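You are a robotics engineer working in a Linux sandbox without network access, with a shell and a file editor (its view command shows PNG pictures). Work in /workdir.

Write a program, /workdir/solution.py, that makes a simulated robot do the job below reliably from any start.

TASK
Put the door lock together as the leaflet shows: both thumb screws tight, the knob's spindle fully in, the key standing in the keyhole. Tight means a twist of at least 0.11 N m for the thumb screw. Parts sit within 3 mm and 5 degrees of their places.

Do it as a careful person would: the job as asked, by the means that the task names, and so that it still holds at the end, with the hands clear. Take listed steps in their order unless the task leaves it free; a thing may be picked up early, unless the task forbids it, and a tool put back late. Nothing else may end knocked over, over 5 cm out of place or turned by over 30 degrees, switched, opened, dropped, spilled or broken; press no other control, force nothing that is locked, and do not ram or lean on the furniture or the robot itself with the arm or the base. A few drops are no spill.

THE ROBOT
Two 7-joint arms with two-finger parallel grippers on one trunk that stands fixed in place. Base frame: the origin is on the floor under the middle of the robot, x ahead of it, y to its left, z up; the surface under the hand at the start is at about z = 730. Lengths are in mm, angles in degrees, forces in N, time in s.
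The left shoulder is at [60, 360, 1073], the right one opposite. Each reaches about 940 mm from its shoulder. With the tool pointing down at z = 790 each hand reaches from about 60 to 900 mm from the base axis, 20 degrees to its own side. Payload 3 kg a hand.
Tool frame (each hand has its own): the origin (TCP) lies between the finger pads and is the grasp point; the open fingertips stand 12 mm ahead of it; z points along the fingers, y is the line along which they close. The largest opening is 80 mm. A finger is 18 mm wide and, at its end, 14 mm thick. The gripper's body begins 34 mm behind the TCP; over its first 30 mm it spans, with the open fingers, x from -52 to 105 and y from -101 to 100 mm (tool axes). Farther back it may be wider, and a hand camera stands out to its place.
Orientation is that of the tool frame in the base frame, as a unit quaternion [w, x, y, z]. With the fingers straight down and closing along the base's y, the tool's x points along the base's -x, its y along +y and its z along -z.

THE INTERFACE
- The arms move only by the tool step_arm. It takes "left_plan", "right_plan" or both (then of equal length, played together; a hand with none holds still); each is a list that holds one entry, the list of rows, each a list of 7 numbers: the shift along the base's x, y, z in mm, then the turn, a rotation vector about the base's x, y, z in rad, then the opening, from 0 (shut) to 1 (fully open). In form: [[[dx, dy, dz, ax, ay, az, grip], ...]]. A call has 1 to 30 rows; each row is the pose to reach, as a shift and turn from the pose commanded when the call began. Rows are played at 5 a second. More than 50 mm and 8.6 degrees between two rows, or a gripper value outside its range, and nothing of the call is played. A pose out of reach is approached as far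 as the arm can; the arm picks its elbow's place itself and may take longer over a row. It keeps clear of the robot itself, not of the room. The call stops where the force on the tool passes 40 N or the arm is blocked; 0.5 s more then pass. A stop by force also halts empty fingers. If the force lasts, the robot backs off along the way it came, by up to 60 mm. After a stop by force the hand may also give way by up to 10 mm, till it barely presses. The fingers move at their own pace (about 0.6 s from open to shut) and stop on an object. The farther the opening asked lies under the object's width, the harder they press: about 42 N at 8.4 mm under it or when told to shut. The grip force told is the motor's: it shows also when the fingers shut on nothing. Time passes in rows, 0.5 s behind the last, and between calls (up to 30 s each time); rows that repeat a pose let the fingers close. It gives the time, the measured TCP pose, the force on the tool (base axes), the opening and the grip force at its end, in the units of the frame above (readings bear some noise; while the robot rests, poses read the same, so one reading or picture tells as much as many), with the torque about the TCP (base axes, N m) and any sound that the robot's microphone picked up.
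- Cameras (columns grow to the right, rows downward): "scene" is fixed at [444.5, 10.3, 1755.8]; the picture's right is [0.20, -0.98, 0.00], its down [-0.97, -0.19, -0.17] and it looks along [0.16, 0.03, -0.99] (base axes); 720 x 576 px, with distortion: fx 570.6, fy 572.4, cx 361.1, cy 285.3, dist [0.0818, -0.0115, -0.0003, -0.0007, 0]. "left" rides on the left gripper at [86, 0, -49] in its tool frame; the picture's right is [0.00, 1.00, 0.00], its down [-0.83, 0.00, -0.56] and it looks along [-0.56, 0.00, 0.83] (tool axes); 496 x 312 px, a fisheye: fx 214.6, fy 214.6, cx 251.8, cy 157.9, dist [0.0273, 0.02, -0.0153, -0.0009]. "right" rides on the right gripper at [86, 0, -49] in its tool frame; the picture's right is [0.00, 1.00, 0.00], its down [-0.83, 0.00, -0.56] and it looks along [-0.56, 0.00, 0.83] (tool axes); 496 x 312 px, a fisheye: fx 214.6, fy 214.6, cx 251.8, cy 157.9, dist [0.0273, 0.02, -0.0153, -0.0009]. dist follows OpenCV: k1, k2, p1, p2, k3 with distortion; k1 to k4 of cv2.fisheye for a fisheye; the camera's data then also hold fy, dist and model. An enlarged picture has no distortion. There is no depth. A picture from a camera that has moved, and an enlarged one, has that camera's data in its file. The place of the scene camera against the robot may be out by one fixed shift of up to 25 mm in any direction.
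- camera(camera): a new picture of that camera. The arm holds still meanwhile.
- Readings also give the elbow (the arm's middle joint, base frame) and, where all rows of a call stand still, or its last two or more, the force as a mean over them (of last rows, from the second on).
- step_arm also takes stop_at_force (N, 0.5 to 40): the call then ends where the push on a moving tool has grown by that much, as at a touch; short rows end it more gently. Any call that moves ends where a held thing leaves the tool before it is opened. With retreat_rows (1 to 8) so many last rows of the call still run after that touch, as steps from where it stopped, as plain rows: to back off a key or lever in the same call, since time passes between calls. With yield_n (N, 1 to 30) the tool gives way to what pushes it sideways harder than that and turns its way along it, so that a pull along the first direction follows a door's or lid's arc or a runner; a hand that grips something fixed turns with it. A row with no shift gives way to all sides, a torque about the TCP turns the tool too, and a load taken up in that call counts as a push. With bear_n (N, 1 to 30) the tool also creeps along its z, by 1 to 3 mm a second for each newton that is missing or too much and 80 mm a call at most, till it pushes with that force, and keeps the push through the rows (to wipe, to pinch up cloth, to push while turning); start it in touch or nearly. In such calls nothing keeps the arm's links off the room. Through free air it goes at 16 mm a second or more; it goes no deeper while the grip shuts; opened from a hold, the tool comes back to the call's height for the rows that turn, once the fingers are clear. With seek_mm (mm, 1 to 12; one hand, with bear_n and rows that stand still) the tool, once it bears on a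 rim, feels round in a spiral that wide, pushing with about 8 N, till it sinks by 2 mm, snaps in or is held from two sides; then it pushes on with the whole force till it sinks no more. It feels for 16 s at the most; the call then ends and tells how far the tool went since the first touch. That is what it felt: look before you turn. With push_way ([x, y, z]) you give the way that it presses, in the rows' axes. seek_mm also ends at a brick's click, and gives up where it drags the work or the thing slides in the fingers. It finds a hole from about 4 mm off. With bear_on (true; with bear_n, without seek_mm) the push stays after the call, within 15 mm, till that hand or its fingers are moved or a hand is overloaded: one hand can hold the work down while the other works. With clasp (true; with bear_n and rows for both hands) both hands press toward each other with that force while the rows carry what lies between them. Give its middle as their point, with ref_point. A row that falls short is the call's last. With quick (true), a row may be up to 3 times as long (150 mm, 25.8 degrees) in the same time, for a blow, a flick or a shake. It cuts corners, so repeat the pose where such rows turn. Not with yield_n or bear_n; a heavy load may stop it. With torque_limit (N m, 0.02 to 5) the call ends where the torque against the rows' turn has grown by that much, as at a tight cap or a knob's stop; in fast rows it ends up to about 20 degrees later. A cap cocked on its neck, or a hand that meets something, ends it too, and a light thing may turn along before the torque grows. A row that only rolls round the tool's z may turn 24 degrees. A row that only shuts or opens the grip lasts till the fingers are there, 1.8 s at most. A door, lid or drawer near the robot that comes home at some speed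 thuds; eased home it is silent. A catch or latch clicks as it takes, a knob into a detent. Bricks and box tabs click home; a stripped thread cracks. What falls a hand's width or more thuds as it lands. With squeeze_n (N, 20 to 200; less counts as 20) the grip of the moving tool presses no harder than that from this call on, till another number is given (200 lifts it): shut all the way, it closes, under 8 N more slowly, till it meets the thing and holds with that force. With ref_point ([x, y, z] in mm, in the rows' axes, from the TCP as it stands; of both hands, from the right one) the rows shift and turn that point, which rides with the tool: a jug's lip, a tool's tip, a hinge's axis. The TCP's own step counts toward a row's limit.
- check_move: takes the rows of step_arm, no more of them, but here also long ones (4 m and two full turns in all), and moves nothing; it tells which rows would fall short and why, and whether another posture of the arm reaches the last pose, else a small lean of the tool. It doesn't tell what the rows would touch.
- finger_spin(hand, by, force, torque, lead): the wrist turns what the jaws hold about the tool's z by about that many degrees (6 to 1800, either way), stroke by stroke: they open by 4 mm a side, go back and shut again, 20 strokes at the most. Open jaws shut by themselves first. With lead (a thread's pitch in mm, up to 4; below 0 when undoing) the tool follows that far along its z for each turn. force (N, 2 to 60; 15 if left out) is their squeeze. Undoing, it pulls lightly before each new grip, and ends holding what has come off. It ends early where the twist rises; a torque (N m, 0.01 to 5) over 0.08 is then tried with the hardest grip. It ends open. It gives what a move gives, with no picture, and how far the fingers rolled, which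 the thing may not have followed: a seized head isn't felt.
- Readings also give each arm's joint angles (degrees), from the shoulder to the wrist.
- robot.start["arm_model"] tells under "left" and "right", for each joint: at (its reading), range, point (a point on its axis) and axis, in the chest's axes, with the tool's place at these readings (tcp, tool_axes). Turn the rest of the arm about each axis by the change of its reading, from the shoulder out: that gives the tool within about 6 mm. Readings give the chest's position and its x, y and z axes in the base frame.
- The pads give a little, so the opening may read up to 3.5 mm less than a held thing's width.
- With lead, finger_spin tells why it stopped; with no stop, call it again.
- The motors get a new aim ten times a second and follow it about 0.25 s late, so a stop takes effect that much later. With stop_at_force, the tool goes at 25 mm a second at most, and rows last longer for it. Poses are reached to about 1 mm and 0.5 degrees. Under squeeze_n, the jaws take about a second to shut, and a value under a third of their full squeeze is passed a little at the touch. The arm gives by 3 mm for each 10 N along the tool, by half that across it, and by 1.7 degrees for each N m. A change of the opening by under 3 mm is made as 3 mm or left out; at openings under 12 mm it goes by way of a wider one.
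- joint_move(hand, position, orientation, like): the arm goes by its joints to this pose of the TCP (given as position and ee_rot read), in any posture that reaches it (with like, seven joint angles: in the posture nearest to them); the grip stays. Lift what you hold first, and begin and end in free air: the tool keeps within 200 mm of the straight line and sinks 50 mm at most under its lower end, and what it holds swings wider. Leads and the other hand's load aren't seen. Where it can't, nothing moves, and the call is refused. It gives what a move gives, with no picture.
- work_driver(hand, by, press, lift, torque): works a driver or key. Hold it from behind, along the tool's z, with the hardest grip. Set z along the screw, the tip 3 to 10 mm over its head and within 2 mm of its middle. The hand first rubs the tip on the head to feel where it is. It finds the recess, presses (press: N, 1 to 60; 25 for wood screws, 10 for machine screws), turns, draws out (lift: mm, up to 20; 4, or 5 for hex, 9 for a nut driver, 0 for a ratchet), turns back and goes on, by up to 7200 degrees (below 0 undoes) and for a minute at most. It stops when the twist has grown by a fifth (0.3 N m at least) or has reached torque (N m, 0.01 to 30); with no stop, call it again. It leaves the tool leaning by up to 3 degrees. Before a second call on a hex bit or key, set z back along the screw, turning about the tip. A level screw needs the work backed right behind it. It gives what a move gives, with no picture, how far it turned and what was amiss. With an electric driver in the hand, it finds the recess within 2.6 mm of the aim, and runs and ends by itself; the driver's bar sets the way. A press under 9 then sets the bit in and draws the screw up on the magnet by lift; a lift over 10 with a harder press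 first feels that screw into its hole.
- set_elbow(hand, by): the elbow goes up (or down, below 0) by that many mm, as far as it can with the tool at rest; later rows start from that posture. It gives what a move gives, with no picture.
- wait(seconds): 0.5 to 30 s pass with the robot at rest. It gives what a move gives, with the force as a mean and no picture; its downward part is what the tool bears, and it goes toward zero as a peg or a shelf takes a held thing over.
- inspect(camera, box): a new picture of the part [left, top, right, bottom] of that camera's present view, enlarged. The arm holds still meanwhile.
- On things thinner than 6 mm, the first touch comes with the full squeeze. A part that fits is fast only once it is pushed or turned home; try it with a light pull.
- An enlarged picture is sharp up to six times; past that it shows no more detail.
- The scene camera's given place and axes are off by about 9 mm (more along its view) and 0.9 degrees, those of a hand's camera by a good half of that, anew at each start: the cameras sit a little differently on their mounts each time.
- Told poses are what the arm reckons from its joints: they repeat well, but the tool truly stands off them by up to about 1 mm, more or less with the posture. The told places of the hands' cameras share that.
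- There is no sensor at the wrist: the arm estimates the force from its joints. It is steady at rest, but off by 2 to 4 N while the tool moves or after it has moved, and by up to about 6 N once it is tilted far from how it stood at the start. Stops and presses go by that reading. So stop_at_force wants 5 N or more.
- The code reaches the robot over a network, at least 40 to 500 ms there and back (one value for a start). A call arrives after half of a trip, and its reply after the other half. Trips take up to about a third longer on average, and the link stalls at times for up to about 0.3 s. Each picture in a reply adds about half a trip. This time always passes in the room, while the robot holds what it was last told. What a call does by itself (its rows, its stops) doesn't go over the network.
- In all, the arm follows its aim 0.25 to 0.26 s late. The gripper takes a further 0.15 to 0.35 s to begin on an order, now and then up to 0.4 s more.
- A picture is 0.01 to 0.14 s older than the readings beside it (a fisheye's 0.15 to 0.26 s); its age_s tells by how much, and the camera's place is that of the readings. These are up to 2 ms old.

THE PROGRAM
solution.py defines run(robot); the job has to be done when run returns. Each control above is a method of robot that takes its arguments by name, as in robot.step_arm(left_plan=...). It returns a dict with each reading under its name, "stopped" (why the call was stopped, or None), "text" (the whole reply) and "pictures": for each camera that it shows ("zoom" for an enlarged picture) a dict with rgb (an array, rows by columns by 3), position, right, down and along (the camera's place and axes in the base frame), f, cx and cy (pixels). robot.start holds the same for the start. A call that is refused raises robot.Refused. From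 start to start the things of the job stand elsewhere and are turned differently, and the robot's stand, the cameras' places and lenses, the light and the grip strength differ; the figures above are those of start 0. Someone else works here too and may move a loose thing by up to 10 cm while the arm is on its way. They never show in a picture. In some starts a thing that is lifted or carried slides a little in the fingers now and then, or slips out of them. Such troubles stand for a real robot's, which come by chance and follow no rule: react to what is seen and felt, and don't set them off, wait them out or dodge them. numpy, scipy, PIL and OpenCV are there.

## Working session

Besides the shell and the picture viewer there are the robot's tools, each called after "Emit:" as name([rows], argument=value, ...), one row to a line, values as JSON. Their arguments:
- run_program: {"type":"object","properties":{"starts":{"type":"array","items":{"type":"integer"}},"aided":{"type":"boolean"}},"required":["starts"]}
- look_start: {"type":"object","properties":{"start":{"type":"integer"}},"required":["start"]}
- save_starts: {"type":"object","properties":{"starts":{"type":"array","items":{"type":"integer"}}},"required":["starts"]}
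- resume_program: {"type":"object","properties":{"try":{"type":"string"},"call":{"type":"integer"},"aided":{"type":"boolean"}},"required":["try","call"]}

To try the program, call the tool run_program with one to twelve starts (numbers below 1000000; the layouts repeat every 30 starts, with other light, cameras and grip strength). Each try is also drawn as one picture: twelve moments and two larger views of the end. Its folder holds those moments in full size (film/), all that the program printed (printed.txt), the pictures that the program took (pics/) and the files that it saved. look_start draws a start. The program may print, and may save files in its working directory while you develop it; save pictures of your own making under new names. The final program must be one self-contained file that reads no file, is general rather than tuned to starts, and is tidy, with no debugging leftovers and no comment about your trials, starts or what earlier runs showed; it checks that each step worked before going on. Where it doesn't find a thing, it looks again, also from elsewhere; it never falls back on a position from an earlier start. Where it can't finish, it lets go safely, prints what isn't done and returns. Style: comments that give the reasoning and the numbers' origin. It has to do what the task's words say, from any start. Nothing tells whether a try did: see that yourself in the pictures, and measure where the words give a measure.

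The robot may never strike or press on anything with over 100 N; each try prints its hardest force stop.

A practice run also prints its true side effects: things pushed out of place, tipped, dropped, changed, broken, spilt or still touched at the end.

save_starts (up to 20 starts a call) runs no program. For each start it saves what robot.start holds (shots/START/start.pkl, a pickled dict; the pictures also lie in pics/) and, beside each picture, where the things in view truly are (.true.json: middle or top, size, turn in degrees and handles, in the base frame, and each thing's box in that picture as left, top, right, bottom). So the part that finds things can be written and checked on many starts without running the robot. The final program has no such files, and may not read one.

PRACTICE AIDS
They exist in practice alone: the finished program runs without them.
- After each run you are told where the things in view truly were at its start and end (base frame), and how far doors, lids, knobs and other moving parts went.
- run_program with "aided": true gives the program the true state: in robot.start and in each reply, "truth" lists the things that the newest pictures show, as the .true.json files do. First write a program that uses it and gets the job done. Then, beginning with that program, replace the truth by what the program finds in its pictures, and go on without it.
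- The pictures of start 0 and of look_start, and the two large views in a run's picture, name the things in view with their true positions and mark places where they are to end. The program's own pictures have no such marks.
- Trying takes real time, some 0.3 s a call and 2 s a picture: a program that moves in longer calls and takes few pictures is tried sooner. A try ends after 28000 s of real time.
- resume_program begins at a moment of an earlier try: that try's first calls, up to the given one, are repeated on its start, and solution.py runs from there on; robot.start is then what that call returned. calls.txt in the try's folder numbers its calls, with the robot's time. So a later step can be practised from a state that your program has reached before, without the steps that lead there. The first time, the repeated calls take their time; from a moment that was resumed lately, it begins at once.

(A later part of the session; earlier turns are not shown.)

```bash
cd /workdir && ls dev && wc -l dev/p*.py && cat dev/p8_job.py
```

```text
all.sh
base.py
cal
ckpt.py
devcal.py
drops.py
dv.py
e1.py
e10.py
e11.py
e12.py
e13.py
e14.py
e15.py
e2.py
e3.py
e4.py
e5.py
e5b.py
e6.py
e7.py
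e8.py
e9.py
fing0.pkl
fitf.py
fitm.py
he0.pkl
hooks.py
lib.py
mk.sh
montage.py
old_p7.py
old_view.py
orbit0.pkl
p1_geom.py
p2_view.py
p3_models.py
p4_arm.py
p5_plan.py
p6_find.py
p7_hands.py
p8_job.py
replay.py
st.pkl
survey0.pkl
t1.py
t10.py
t11.py
t12.py
t13.py
t14.py
t15.py
t16.py
t17.py
t18.py
t19.py
t19b.py
t2.py
t20.py
t21.py
t22.py
t3.py
t4.py
t5.py
t6.py
t7.py
t8.py
t9.py
truth0.pkl
   234 dev/p1_geom.py
   388 dev/p2_view.py
    84 dev/p3_models.py
   227 dev/p4_arm.py
   363 dev/p5_plan.py
   420 dev/p6_find.py
   156 dev/p7_hands.py
   276 dev/p8_job.py
  2148 total
# ----------------------------------------------------------------------------
# The job.
# ----------------------------------------------------------------------------

# A screw meets its thread with the tip 18.8 mm up, and is home at 14.5 mm. The thread is M5 x 0.8.
THREAD, HOME, PITCH = 18.8, 14.5, 0.8
# N m: a fifth over the 0.11 asked for; or only just over it, should the pads slip on the head before that.
TIGHT, JUST_TIGHT = 0.13, 0.115
# The leaflet's steps: each part with its seat in the case's frame.
STEPS = [("dead bolt", pose(27.7, -13, FLOOR)), *(("lever", pose(*PIVOT, FLOOR + 2.85 * k)) for k in (1, 2, 3)),
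         ("latch bolt", pose(52.3, 34.1, FLOOR)), ("follower", pose(*HUB, FLOOR)), ("spring", pose(*SPRING_PIN, FLOOR)),
         ("cover", pose(z=RIM)), *(("thumb screw", pose(*at, THREAD - 0.5)) for at in BOSSES),
         ("knob", pose(*HUB, 6.1)), ("key", pose(*KEYHOLE, FLOOR))]
# The steps under the cover and from the cover on; with each group, those whose parts then lie loose and in sight.
STAGES = (range(0, 7), range(3, 7)), (range(7, 12), range(10, 12))


class Job(Hands):
    def __init__(self, robot):
        super().__init__(robot)
        self.fitted = {}  # the number of each step that is done, and its part
        self.attempt = 0  # how often the present step has been tried before
        self.place = None  # where the case was put for the work

    def persist(self, step, *arguments):
        """Repeats a step till it tells that it is done; after trouble, finds out how things stand first."""
        troubled, last, self.bench.unrest = False, "it does not come right", 0
        for self.attempt in range(12):
            try:
                if troubled:
                    self.recover()
                troubled = False
                if step(*arguments):
                    return
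            except (Trouble, IndexError, ValueError) as trouble:  # the last two: nothing at all found in a picture
                self.bench.unrest += 2 * (self.attempt > 0)
                troubled, last = True, trouble
                print(f"Trying again: {trouble}.")
        raise Stuck(last)

    def put_away(self, arm):
        """Sets the load down on a free place near by."""
        thing = arm.load
        arm.reach(raised(arm.T, max(0, self.bench.depth(thing.points, 2, [thing]) + 8)), step=5)
        held = Move(0, arm, Grasp(inv(arm.hold), arm.gripped + 1), 0)
        move = (thing.kind.lies is None and self.bench.detour(thing, [held], thing.middle)) or self.bench.righting(thing, [held])
        if not move:
            raise Stuck(f"there is no place to set the {thing.name} down")
        self.set_down(move)

    def recover(self):
        """Empties the hands, then makes sure of the thing in work and of the lock."""
        for arm in self.arms:
            if arm.holds():
                self.put_away(arm)
            elif arm.T[2, 3] < self.bench.table + 150:
                arm.load = None
                arm.open_to(max(arm.width + 5, arm.opening))
                arm.go(raised(arm.T, 40), step=8)
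            arm.load = None
        if self.subject:
            for thing in dict.fromkeys([self.lock(), self.subject]):
                self.find_again(thing)

    def get_bearings(self):
        """Calibrates both cameras and finds the things."""
        self.case, self.bench.things, shots, views = None, [], {}, []
        for arm in self.arms:
            self.use(arm)
            shots[arm] = self.see_fingers(arm)
            views += self.survey(arm)
        self.case, heights = self.add("case", self.find_case(views)[0]), []
        for arm in self.arms[::-1]:
            if not self.calibrate(arm, shots[arm]):
                raise Trouble("the case does not show from near by")
            heights.append(self.case.T[2, 3])
        self.bench.table = float(np.mean(heights))
        self.find_parts(views)
        return True

    def set_aside(self, thing, place):
        """Takes a loose part off another, or out of the room that the work at place needs."""
        bench = self.bench
        bench.reserved = Thing("workplace", place)
        move = bench.detour(thing, bench.takes(thing), thing.middle) or bench.righting(thing, bench.takes(thing))
        bench.reserved = None
        if not move:
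            raise Stuck(f"there is no place to set the {thing.name} aside")
        self.take(thing, move)
        self.set_down(move)

    def find_missing(self):
        """Searches again for a part that the first look missed; it may lie under the cover."""
        missing = [name for name in LOOSE if not self.bench.all(name)]
        if missing:
            T = self.search(missing[0])
            if T is None:
                self.set_aside(self.bench.all("cover")[0], self.bench.all("cover")[0].T)
                T = self.search(missing[0])
            if T is None:
                raise Stuck(f"the {missing[0]} cannot be found")
            self.add(missing[0], T)
        return len(missing) < 2

    def make_room(self):
        """Takes the cover off any part that it lies on, and brings the case where both hands reach all of it."""
        bench, case, cover = self.bench, self.case, self.bench.all("cover")[0]
        place, blocking = bench.workplace(case)
        if place is None:
            raise Stuck("there is no room to work")
        if any(cover.depth(thing.points, 0) > 0 for thing in bench.things if thing.name in LOOSE and thing is not cover):
            blocking = [cover]
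        if blocking:
            self.set_aside(blocking[0], place)
            return False
        if place is not case.T:
            move = bench.cheapest(case, bench.takes(case)[:10], [place], [0])
            if not move:
                raise Trouble("the case cannot be brought to its place")
            self.take(case, move)
            self.set_down(move)
            self.check_lock(move.arm, (2, 2, 1, 0.15, 0.15, 1))
        self.place = case.T
        return True

    def sits(self, thing, seat):
        """Whether a part is well within the 3 mm and 5 degrees allowed; if so, it is noted as part of the lock."""
        off = twist(inv(self.case.T @ seat) @ thing.T)
        off[5] *= len(thing.kind.turns) == 1  # a round part's yaw does not show
        # No part can sink under its seat: what reads so is the picture's error along the line of sight.
        if norm(off[:2]) < 2 and -3 < off[2] < 2 and norm(off[3:]) < 3.5:
            thing.seat = seat @ pose(*off[:2], 0, off[5])
            thing.T = self.case.T @ thing.seat
        return thing.seat is not None

    def install(self, name, seat):
        """One go at a step: the part into its seat, or else to a place where it can be taken better."""
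        if self.lock() is self.case and gap(self.case.T, self.place, self.case.kind.keys) > 25:  # someone has moved it
            self.make_room()
            return False
        bench, goals = self.bench, [self.case.T @ seat @ pose(yaw=turn) for turn in KINDS[name].turns]
        loose = [thing for thing in bench.all(name) if thing.seat is None]
        if any(self.sits(thing, seat) for thing in loose):
            return True
        # A part that has ended up on the lock comes first: it is in the way of the others.
        loose = [thing for thing in loose if bench.covers(self.case, self.case.T, [thing])] or loose
        routes = [route for route in ((*bench.route(thing, goals), thing) for thing in loose) if route[0]]
        if not routes:
            raise Stuck(f"no hand can bring the {name} to its place")
        move, final, thing = min(routes, key=lambda route: route[0].cost + 5 * (not route[1]))
        arm = move.arm
        self.take(thing, move)
        if not final:
            self.set_down(move)
            return False
        if name == "knob":  # only now does it show how the spindle is turned
            self.check_spindle(arm)
            move = bench.cheapest(thing, [Move(0, arm, Grasp(inv(arm.hold), move.grasp.width), 0)], goals, [0])
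            if not move:
                raise Trouble("the knob cannot be put in as it is held")
        seat = inv(self.case.T) @ move.goal
        self.insert(move, seat)
        self.let_go(arm, move.grasp.width)
        self.check_lock(arm, (0.6, 0.6, 0.5, 0.1, 0.1, 0.5))
        thing.T = self.case.T @ seat
        if not self.locate(thing, arm.look(np.r_[thing.points - 3, thing.points + 3]), (1, 1, 1, 1, 1, 2)):
            raise Trouble(f"the {name} does not show in its seat")
        return self.sits(thing, seat)

    def screw_height(self, arm, screw):
        """Measures how high a screw stands in its hole, from the hand above it."""
        self.check_lock(arm, (2, 2, 0.5, 0.1, 0.1, 1.5))
        views = arm.look(np.r_[screw.points - 4, screw.points + 4])
        fit = measure(SCREW, screw.T, views, (0.2, 0.2, 2.5, 0.3, 0.3, 0.1), self.occluders(screw.points, screw))
        if fit.support < SURE:
            screw.seat = None
            raise Stuck("a thumb screw has left its hole")
        screw.seat = pose(*screw.seat[:2, 3], (inv(self.case.T) @ fit.T)[2, 3])
        screw.T = self.case.T @ screw.seat
        return screw.seat[2, 3]

    def tighten(self, screw):
        """One go at turning a screw home: done when the wrist has felt the twist and the head is seen to be down."""
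        self.subject = screw
        moves = [move for move in self.bench.takes(screw) if not move.grasp.leans]
        if not moves:
            raise Stuck("no hand can reach a thumb screw")
        move = min(moves, key=lambda move: move.cost + abs(move.arm.roll(screw.T @ move.grasp.T)[0]) / 60
                   + norm(move.arm.T[:3, 3] - screw.middle) / 200)
        arm = move.arm
        self.use(arm)
        self.travel(arm, raised(screw.T @ move.grasp.T, 30), 26)
        upright = hand_at((0, 0, 0), lean_and_heading(arm.T)[1])
        height = self.screw_height(arm, screw)
        goal = self.trim(arm, pose(*apply(screw.T, move.grasp.T[:3, 3])) @ upright, np.zeros((1, 3)))
        arm.go(raised(goal, 30))
        if arm.go(goal, step=5, stop_at_force=8) and arm.T[2, 3] > goal[2, 3] + 1.5:
            raise Trouble("the fingers met something on the way down to a thumb screw")
        # A turn more than it should take; no more, since slipping pads climb off the head.
        left, stopped = 360 * (max(0, height - HOME) / PITCH + 1), None
        while left > 30 and not stopped:
            arm.call("finger_spin", hand=arm.name, by=float(min(left, 900)), lead=PITCH,
                     torque=TIGHT if self.attempt < 4 else JUST_TIGHT)
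            left -= max(arm.reply["fingers rolled"], 90)
            stopped = arm.reply["stopped"]
        felt = "torque asked for" in str(stopped)
        arm.opening = max(arm.width, 24)
        self.rise(arm)
        height = self.screw_height(arm, screw)
        return felt and height < HOME + 1.2

    def carry_out(self, step):
        name, seat = STEPS[step]
        self.persist(self.install, name, seat)
        part = next(thing for thing in self.bench.all(name) if thing.seat is not None and thing not in self.fitted.values())
        if name == "thumb screw":
            self.persist(self.tighten, part)
        self.fitted[step] = part

    def review(self, steps):
        """Looks the lock over from two sides, since one step may have shifted another's part.
        Where a part shows better somewhere off its seat, or not at all, its step is open again."""
        lock = self.subject = self.lock()
        parts = {step: self.fitted[step] for step in steps if step in self.fitted}
        views = self.close_views(np.vstack([thing.points for thing in (lock, *parts.values())]), 2, 220, widest=0.46)
        if not self.locate(lock, views, LEVEL):
            raise Trouble("the lock is not where it was")
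        for step, part in parts.items():
            there, off = (measure(part.shape, part.T, views, spread, self.occluders(part.points, part), tries=3)
                          for spread in ((0.6, 0.6, 0.4, 0.4, 0.4, 0.8), (3, 3, 2, 3, 3, 6)))
            if there.support < max(SURE - 0.05, off.support - 0.12):
                print(f"The {part.name} seems to be off its seat.")
                part.seat, self.subject = None, self.fitted.pop(step)
                self.find_again(part)
        return True

    def assemble(self):
        for steps, loose in STAGES:
            for _ in range(3):
                for step in steps:
                    if step not in self.fitted:
                        self.carry_out(step)
                self.persist(self.review, loose)
                if all(step in self.fitted for step in steps):
                    break
            else:
                raise Stuck("a part does not stay in its seat")

    def run(self):
        for step in (self.get_bearings, self.find_missing, self.make_room):
            self.persist(step)
        self.assemble()

    def withdraw(self):
        """Lets go of what is still held, as low as it will go, and takes both hands away."""
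        for arm in self.arms:
            try:
                if arm.holds():
                    arm.go(raised(arm.T, self.bench.table - arm.T[2, 3]), step=4, stop_at_force=7)
                    self.let_go(arm, arm.width, 4)
                arm.load = None
                self.park(arm)
            except Trouble as trouble:
                print(f"While withdrawing: {trouble}.")


def run(robot):
    job = Job(robot)
    try:
        job.run()
        print("The lock is put together.")
    except Stuck as reason:
        left = [name for step, (name, _) in enumerate(STEPS) if step not in job.fitted]
        print(f"Stopped, because {reason}. Not done: {', '.join(left) or 'the last look at the lock'}.")
    finally:
        job.withdraw()
```

```bash
cd /workdir && cat dev/p7_hands.py
```

```text
# ----------------------------------------------------------------------------
# Handling.
# ----------------------------------------------------------------------------


class Hands(Sight):
    """Takes things, puts them down and puts them into the lock."""

    subject = None  # the thing in work

    def check_hold(self, arm):
        """Measures how the load lies in the fingers. It can only slide and turn between the pads."""
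        thing = arm.load
        if not arm.holds():
            raise Trouble(f"the {thing.name} has left the fingers")
        own = [arm.own_view(view) for view in arm.look(np.r_[thing.points - 3, thing.points + 3])]
        others = [(other.shape, inv(arm.T) @ other.T) for other in self.bench.near(thing.points, 5, [thing])
                  if other.depth(thing.points, 6) > 0]
        near, far, frame = (0.5, 0.4, 0.5, 0.6, 1.2, 1.2), (3, 0.7, 3, 1.5, 7, 4), pose(z=6)
        fit = measure(thing.shape, arm.hold, own, near, others, frame, 1)
        slid = measure(thing.shape, arm.hold, own, far, others, frame, 3)
        if gap(slid.T, fit.T, thing.kind.skin) > 1:
            slid = measure(thing.shape, slid.T, own, near, others, frame, 1)
            fit = slid if slid.support > fit.support + 0.06 else fit
        if fit.support < SURE:
            raise Trouble(f"the {thing.name} does not show in the fingers")
        arm.hold, thing.T = fit.T, arm.T @ fit.T

    def check_spindle(self, arm):
        """Measures how the held knob is turned. Its spindle would drag the follower round by any error, so the
        votes of all pictures since it was taken are added: they share the spindle, but not what lies behind it."""
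        facing, votes = spindle_votes(arm.load.T, arm.look(apply(arm.load.T, [(0, 0, 0), (0, 0, 10)]))[0])
        arm.votes = arm.votes + votes
        arm.hold = arm.hold @ pose(yaw=wrap(facing + arm.votes.argmax() / 2, 90))
        arm.load.T = arm.T @ arm.hold

    def check_lock(self, arm, spread):
        """Measures where the lock stands, if the load lets enough of it show."""
        lock = self.lock()
        fit = measure(lock.shape, lock.T, arm.look(lock.points, 0.55), spread, self.occluders(lock.points, lock))
        if fit.support > SURE:
            self.settle(lock, fit.T)
        elif fit.count > 150:
            raise Trouble("the lock is not where it was")

    def trim(self, arm, goal, keys):
        """The pose next to goal that puts keys (tool frame) best. The arm moves in whole
        millimetres and half degrees, so the choice is among those steps from where it stands."""
        turn = np.rint(2 * twist(goal @ inv(arm.T))[3:]) / 2
        options = []
        for yaw in (0, -0.5, 0.5):
            T = pose(*arm.T[:3, 3]) @ nudge(np.r_[0, 0, 0, turn + [0, 0, yaw]]) @ pose(*-arm.T[:3, 3]) @ arm.T
            T = pose(*np.rint((apply(goal, keys) - apply(T, keys)).mean(0))) @ T
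            options.append((np.square(apply(goal, keys) - apply(T, keys))[:, :2].sum() + 0.04 * abs(yaw), T))
        return min(options, key=lambda option: option[0])[1]

    def reach_around(self, thing, move):
        """Looks at the thing from two heights on the way down, and brings the open fingers around it."""
        arm, grasp, planned, self.subject = move.arm, move.grasp, thing.T, thing
        self.use(arm)
        low = max(28, thing.points[:, 2].max() + 8 + TIP - (thing.T @ grasp.T)[2, 3])
        tilt = 0.3 if tilt_of(thing.T) < 1.5 and thing.name != "cover" else 1.5
        views = []
        for height, spread in ((low + 85, (3, 3, 2.5 * tilt, tilt, tilt, 3)), (low, (1, 1, 1, tilt, tilt, 1.5))):
            self.travel(arm, arm.within_reach(raised(thing.T @ grasp.T, height)), min(OPEN, move.opening + 20))
            views += arm.look(np.r_[thing.points - 8, thing.points + 8])
            if not self.locate(thing, views, spread, 3) or gap(thing.T, planned, thing.kind.skin) > 7:
                raise Trouble(f"the {thing.name} is not where it was")
        goal = self.trim(arm, thing.T @ grasp.T, np.array([(0, -10, 8), (0, 10, 8)]))
        arm.opening = move.opening
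        arm.play(arm.between(arm.T, raised(goal, low)) + [raised(goal, low)] * 3)
        if arm.go(goal, step=5, stop_at_force=8) and arm.T[2, 3] > goal[2, 3] + 1.5:
            raise Trouble(f"the fingers met something on the way down to the {thing.name}")

    def take(self, thing, move):
        """Grips the thing, lifts it a little and sees how it lies in the fingers."""
        arm, grasp = move.arm, move.grasp
        self.reach_around(thing, move)
        hold = inv(arm.T) @ thing.T
        arm.open_to(0)
        if not -4.5 < arm.width - grasp.width < 1.5 or arm.width < 0.2:
            raise Trouble(f"the fingers closed to {arm.width:.1f} mm, not on the {thing.name}")
        # Closing has centred it between the pads, and a round thing also in their grooves.
        x, y, _ = apply(hold @ grasp.T, [0, 0, 6])
        arm.grab(thing, pose(-x if thing.kind.axis and not grasp.leans else 0, -y) @ hold)
        thing.seat = None
        arm.reach(raised(arm.T, 14), step=4)
        arm.reach(raised(arm.T, max(0, self.bench.depth(thing.points, 2, [thing]) + 8)), step=6)
        self.check_hold(arm)

    def let_go(self, arm, width, side=1.5):
        arm.load = None
        arm.open_to(width + 2 * side)
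        if tilt_of(arm.T) < 132:  # a hand that lies flat has the thing over its fingers
            arm.reach(arm.T @ pose(z=-28), step=6)
        self.rise(arm)

    def rise(self, arm):
        """Straight up, till the fingers are well over the thing in work."""
        arm.reach(raised(arm.T, np.clip(self.subject.points[:, 2].max() + 8 + TIP - arm.T[2, 3], 30, 60)), step=8)

    def set_down(self, move):
        """Puts the load on the table at the move's goal. If it is to tip over there, sees how it has come to lie."""
        arm, thing, tips = move.arm, move.arm.load, tilt_of(move.goal) > 1
        if tips:  # here the hand's pose has to be as planned, not the thing's
            move.goal = move.goal @ move.grasp.T @ arm.hold
            move.goal = raised(move.goal, max(0, self.bench.table - apply(move.goal, thing.shape.points)[:, 2].min()))
        self.travel(arm, raised(move.goal, 20) @ inv(arm.hold))
        self.check_hold(arm)
        goal = raised(move.goal, move.drop) @ inv(arm.hold)
        arm.reach(raised(goal, 18))
        if arm.go(goal, step=3, stop_at_force=7) and arm.holds() and arm.T[2, 3] > goal[2, 3] + 3.5:
            self.add("something", pose(*apply(move.goal, thing.shape.middle)[:2], self.bench.table))
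            raise Trouble(f"something lies where the {thing.name} was to go")
        self.settle(thing, move.goal)
        self.let_go(arm, move.grasp.width, 3)
        if tips:
            self.find_again(thing)

    def insert(self, move, seat):
        """Lowers the load into its seat (a pose in the case's frame), still holding it. Where it
        lands on something, it is lifted, measured anew and tried again, then a little to each side."""
        arm, thing = move.arm, move.arm.load

        def tool(height, aside=(0, 0)):
            return raised(self.case.T @ pose(*aside) @ seat, height) @ inv(arm.hold)

        def check(spread, free=True):
            self.check_hold(arm)
            if free and thing.name == "knob":
                self.check_spindle(arm)
            self.check_lock(arm, spread)

        clear = max(0, self.bench.depth(apply(self.case.T @ seat, thing.kind.skin), 4, [thing])) + 4
        self.travel(arm, arm.within_reach(tool(clear + 15)))
        check((2, 2, 1, 0.15, 0.15, 1))
        for aside in ((0, 0), (0, 0), *circle(0.5, n=4), *circle(1, n=4)):
            arm.reach(tool(clear), step=15)
            check((0.4, 0.4, 0.4, 0.1, 0.1, 0.3))
            held = Grasp(inv(arm.hold), move.grasp.width)
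            if gap(held.T, move.grasp.T, FINGER_POINTS) > 1.5:
                release = self.bench.release(arm, thing, held, self.case.T @ seat, thing.kind.drops)
                if not release:
                    raise Trouble(f"the {thing.name} has slid too far in the fingers")
                move.drop = release[1]
            goal = self.trim(arm, tool(move.drop, aside), apply(arm.hold, thing.kind.keys))
            arm.go(raised(goal, round(arm.T[2, 3] - goal[2, 3])))
            arm.go(goal, step=2, stop_at_force=7)
            check((0.6, 0.6, 0.4, 0.1, 0.1, 0.5), free=False)
            over = apply(inv(self.case.T) @ thing.T, thing.kind.keys) - apply(seat, thing.kind.keys)
            if over[:, 2].max() < max(move.drop + 1.3, 2.5):  # whatever a part can land on is 3 mm high or more
                return
            arm.reach(raised(arm.T, max(0, clear - over[:, 2].min())), step=4)
        raise Trouble(f"the {thing.name} does not go in")
```

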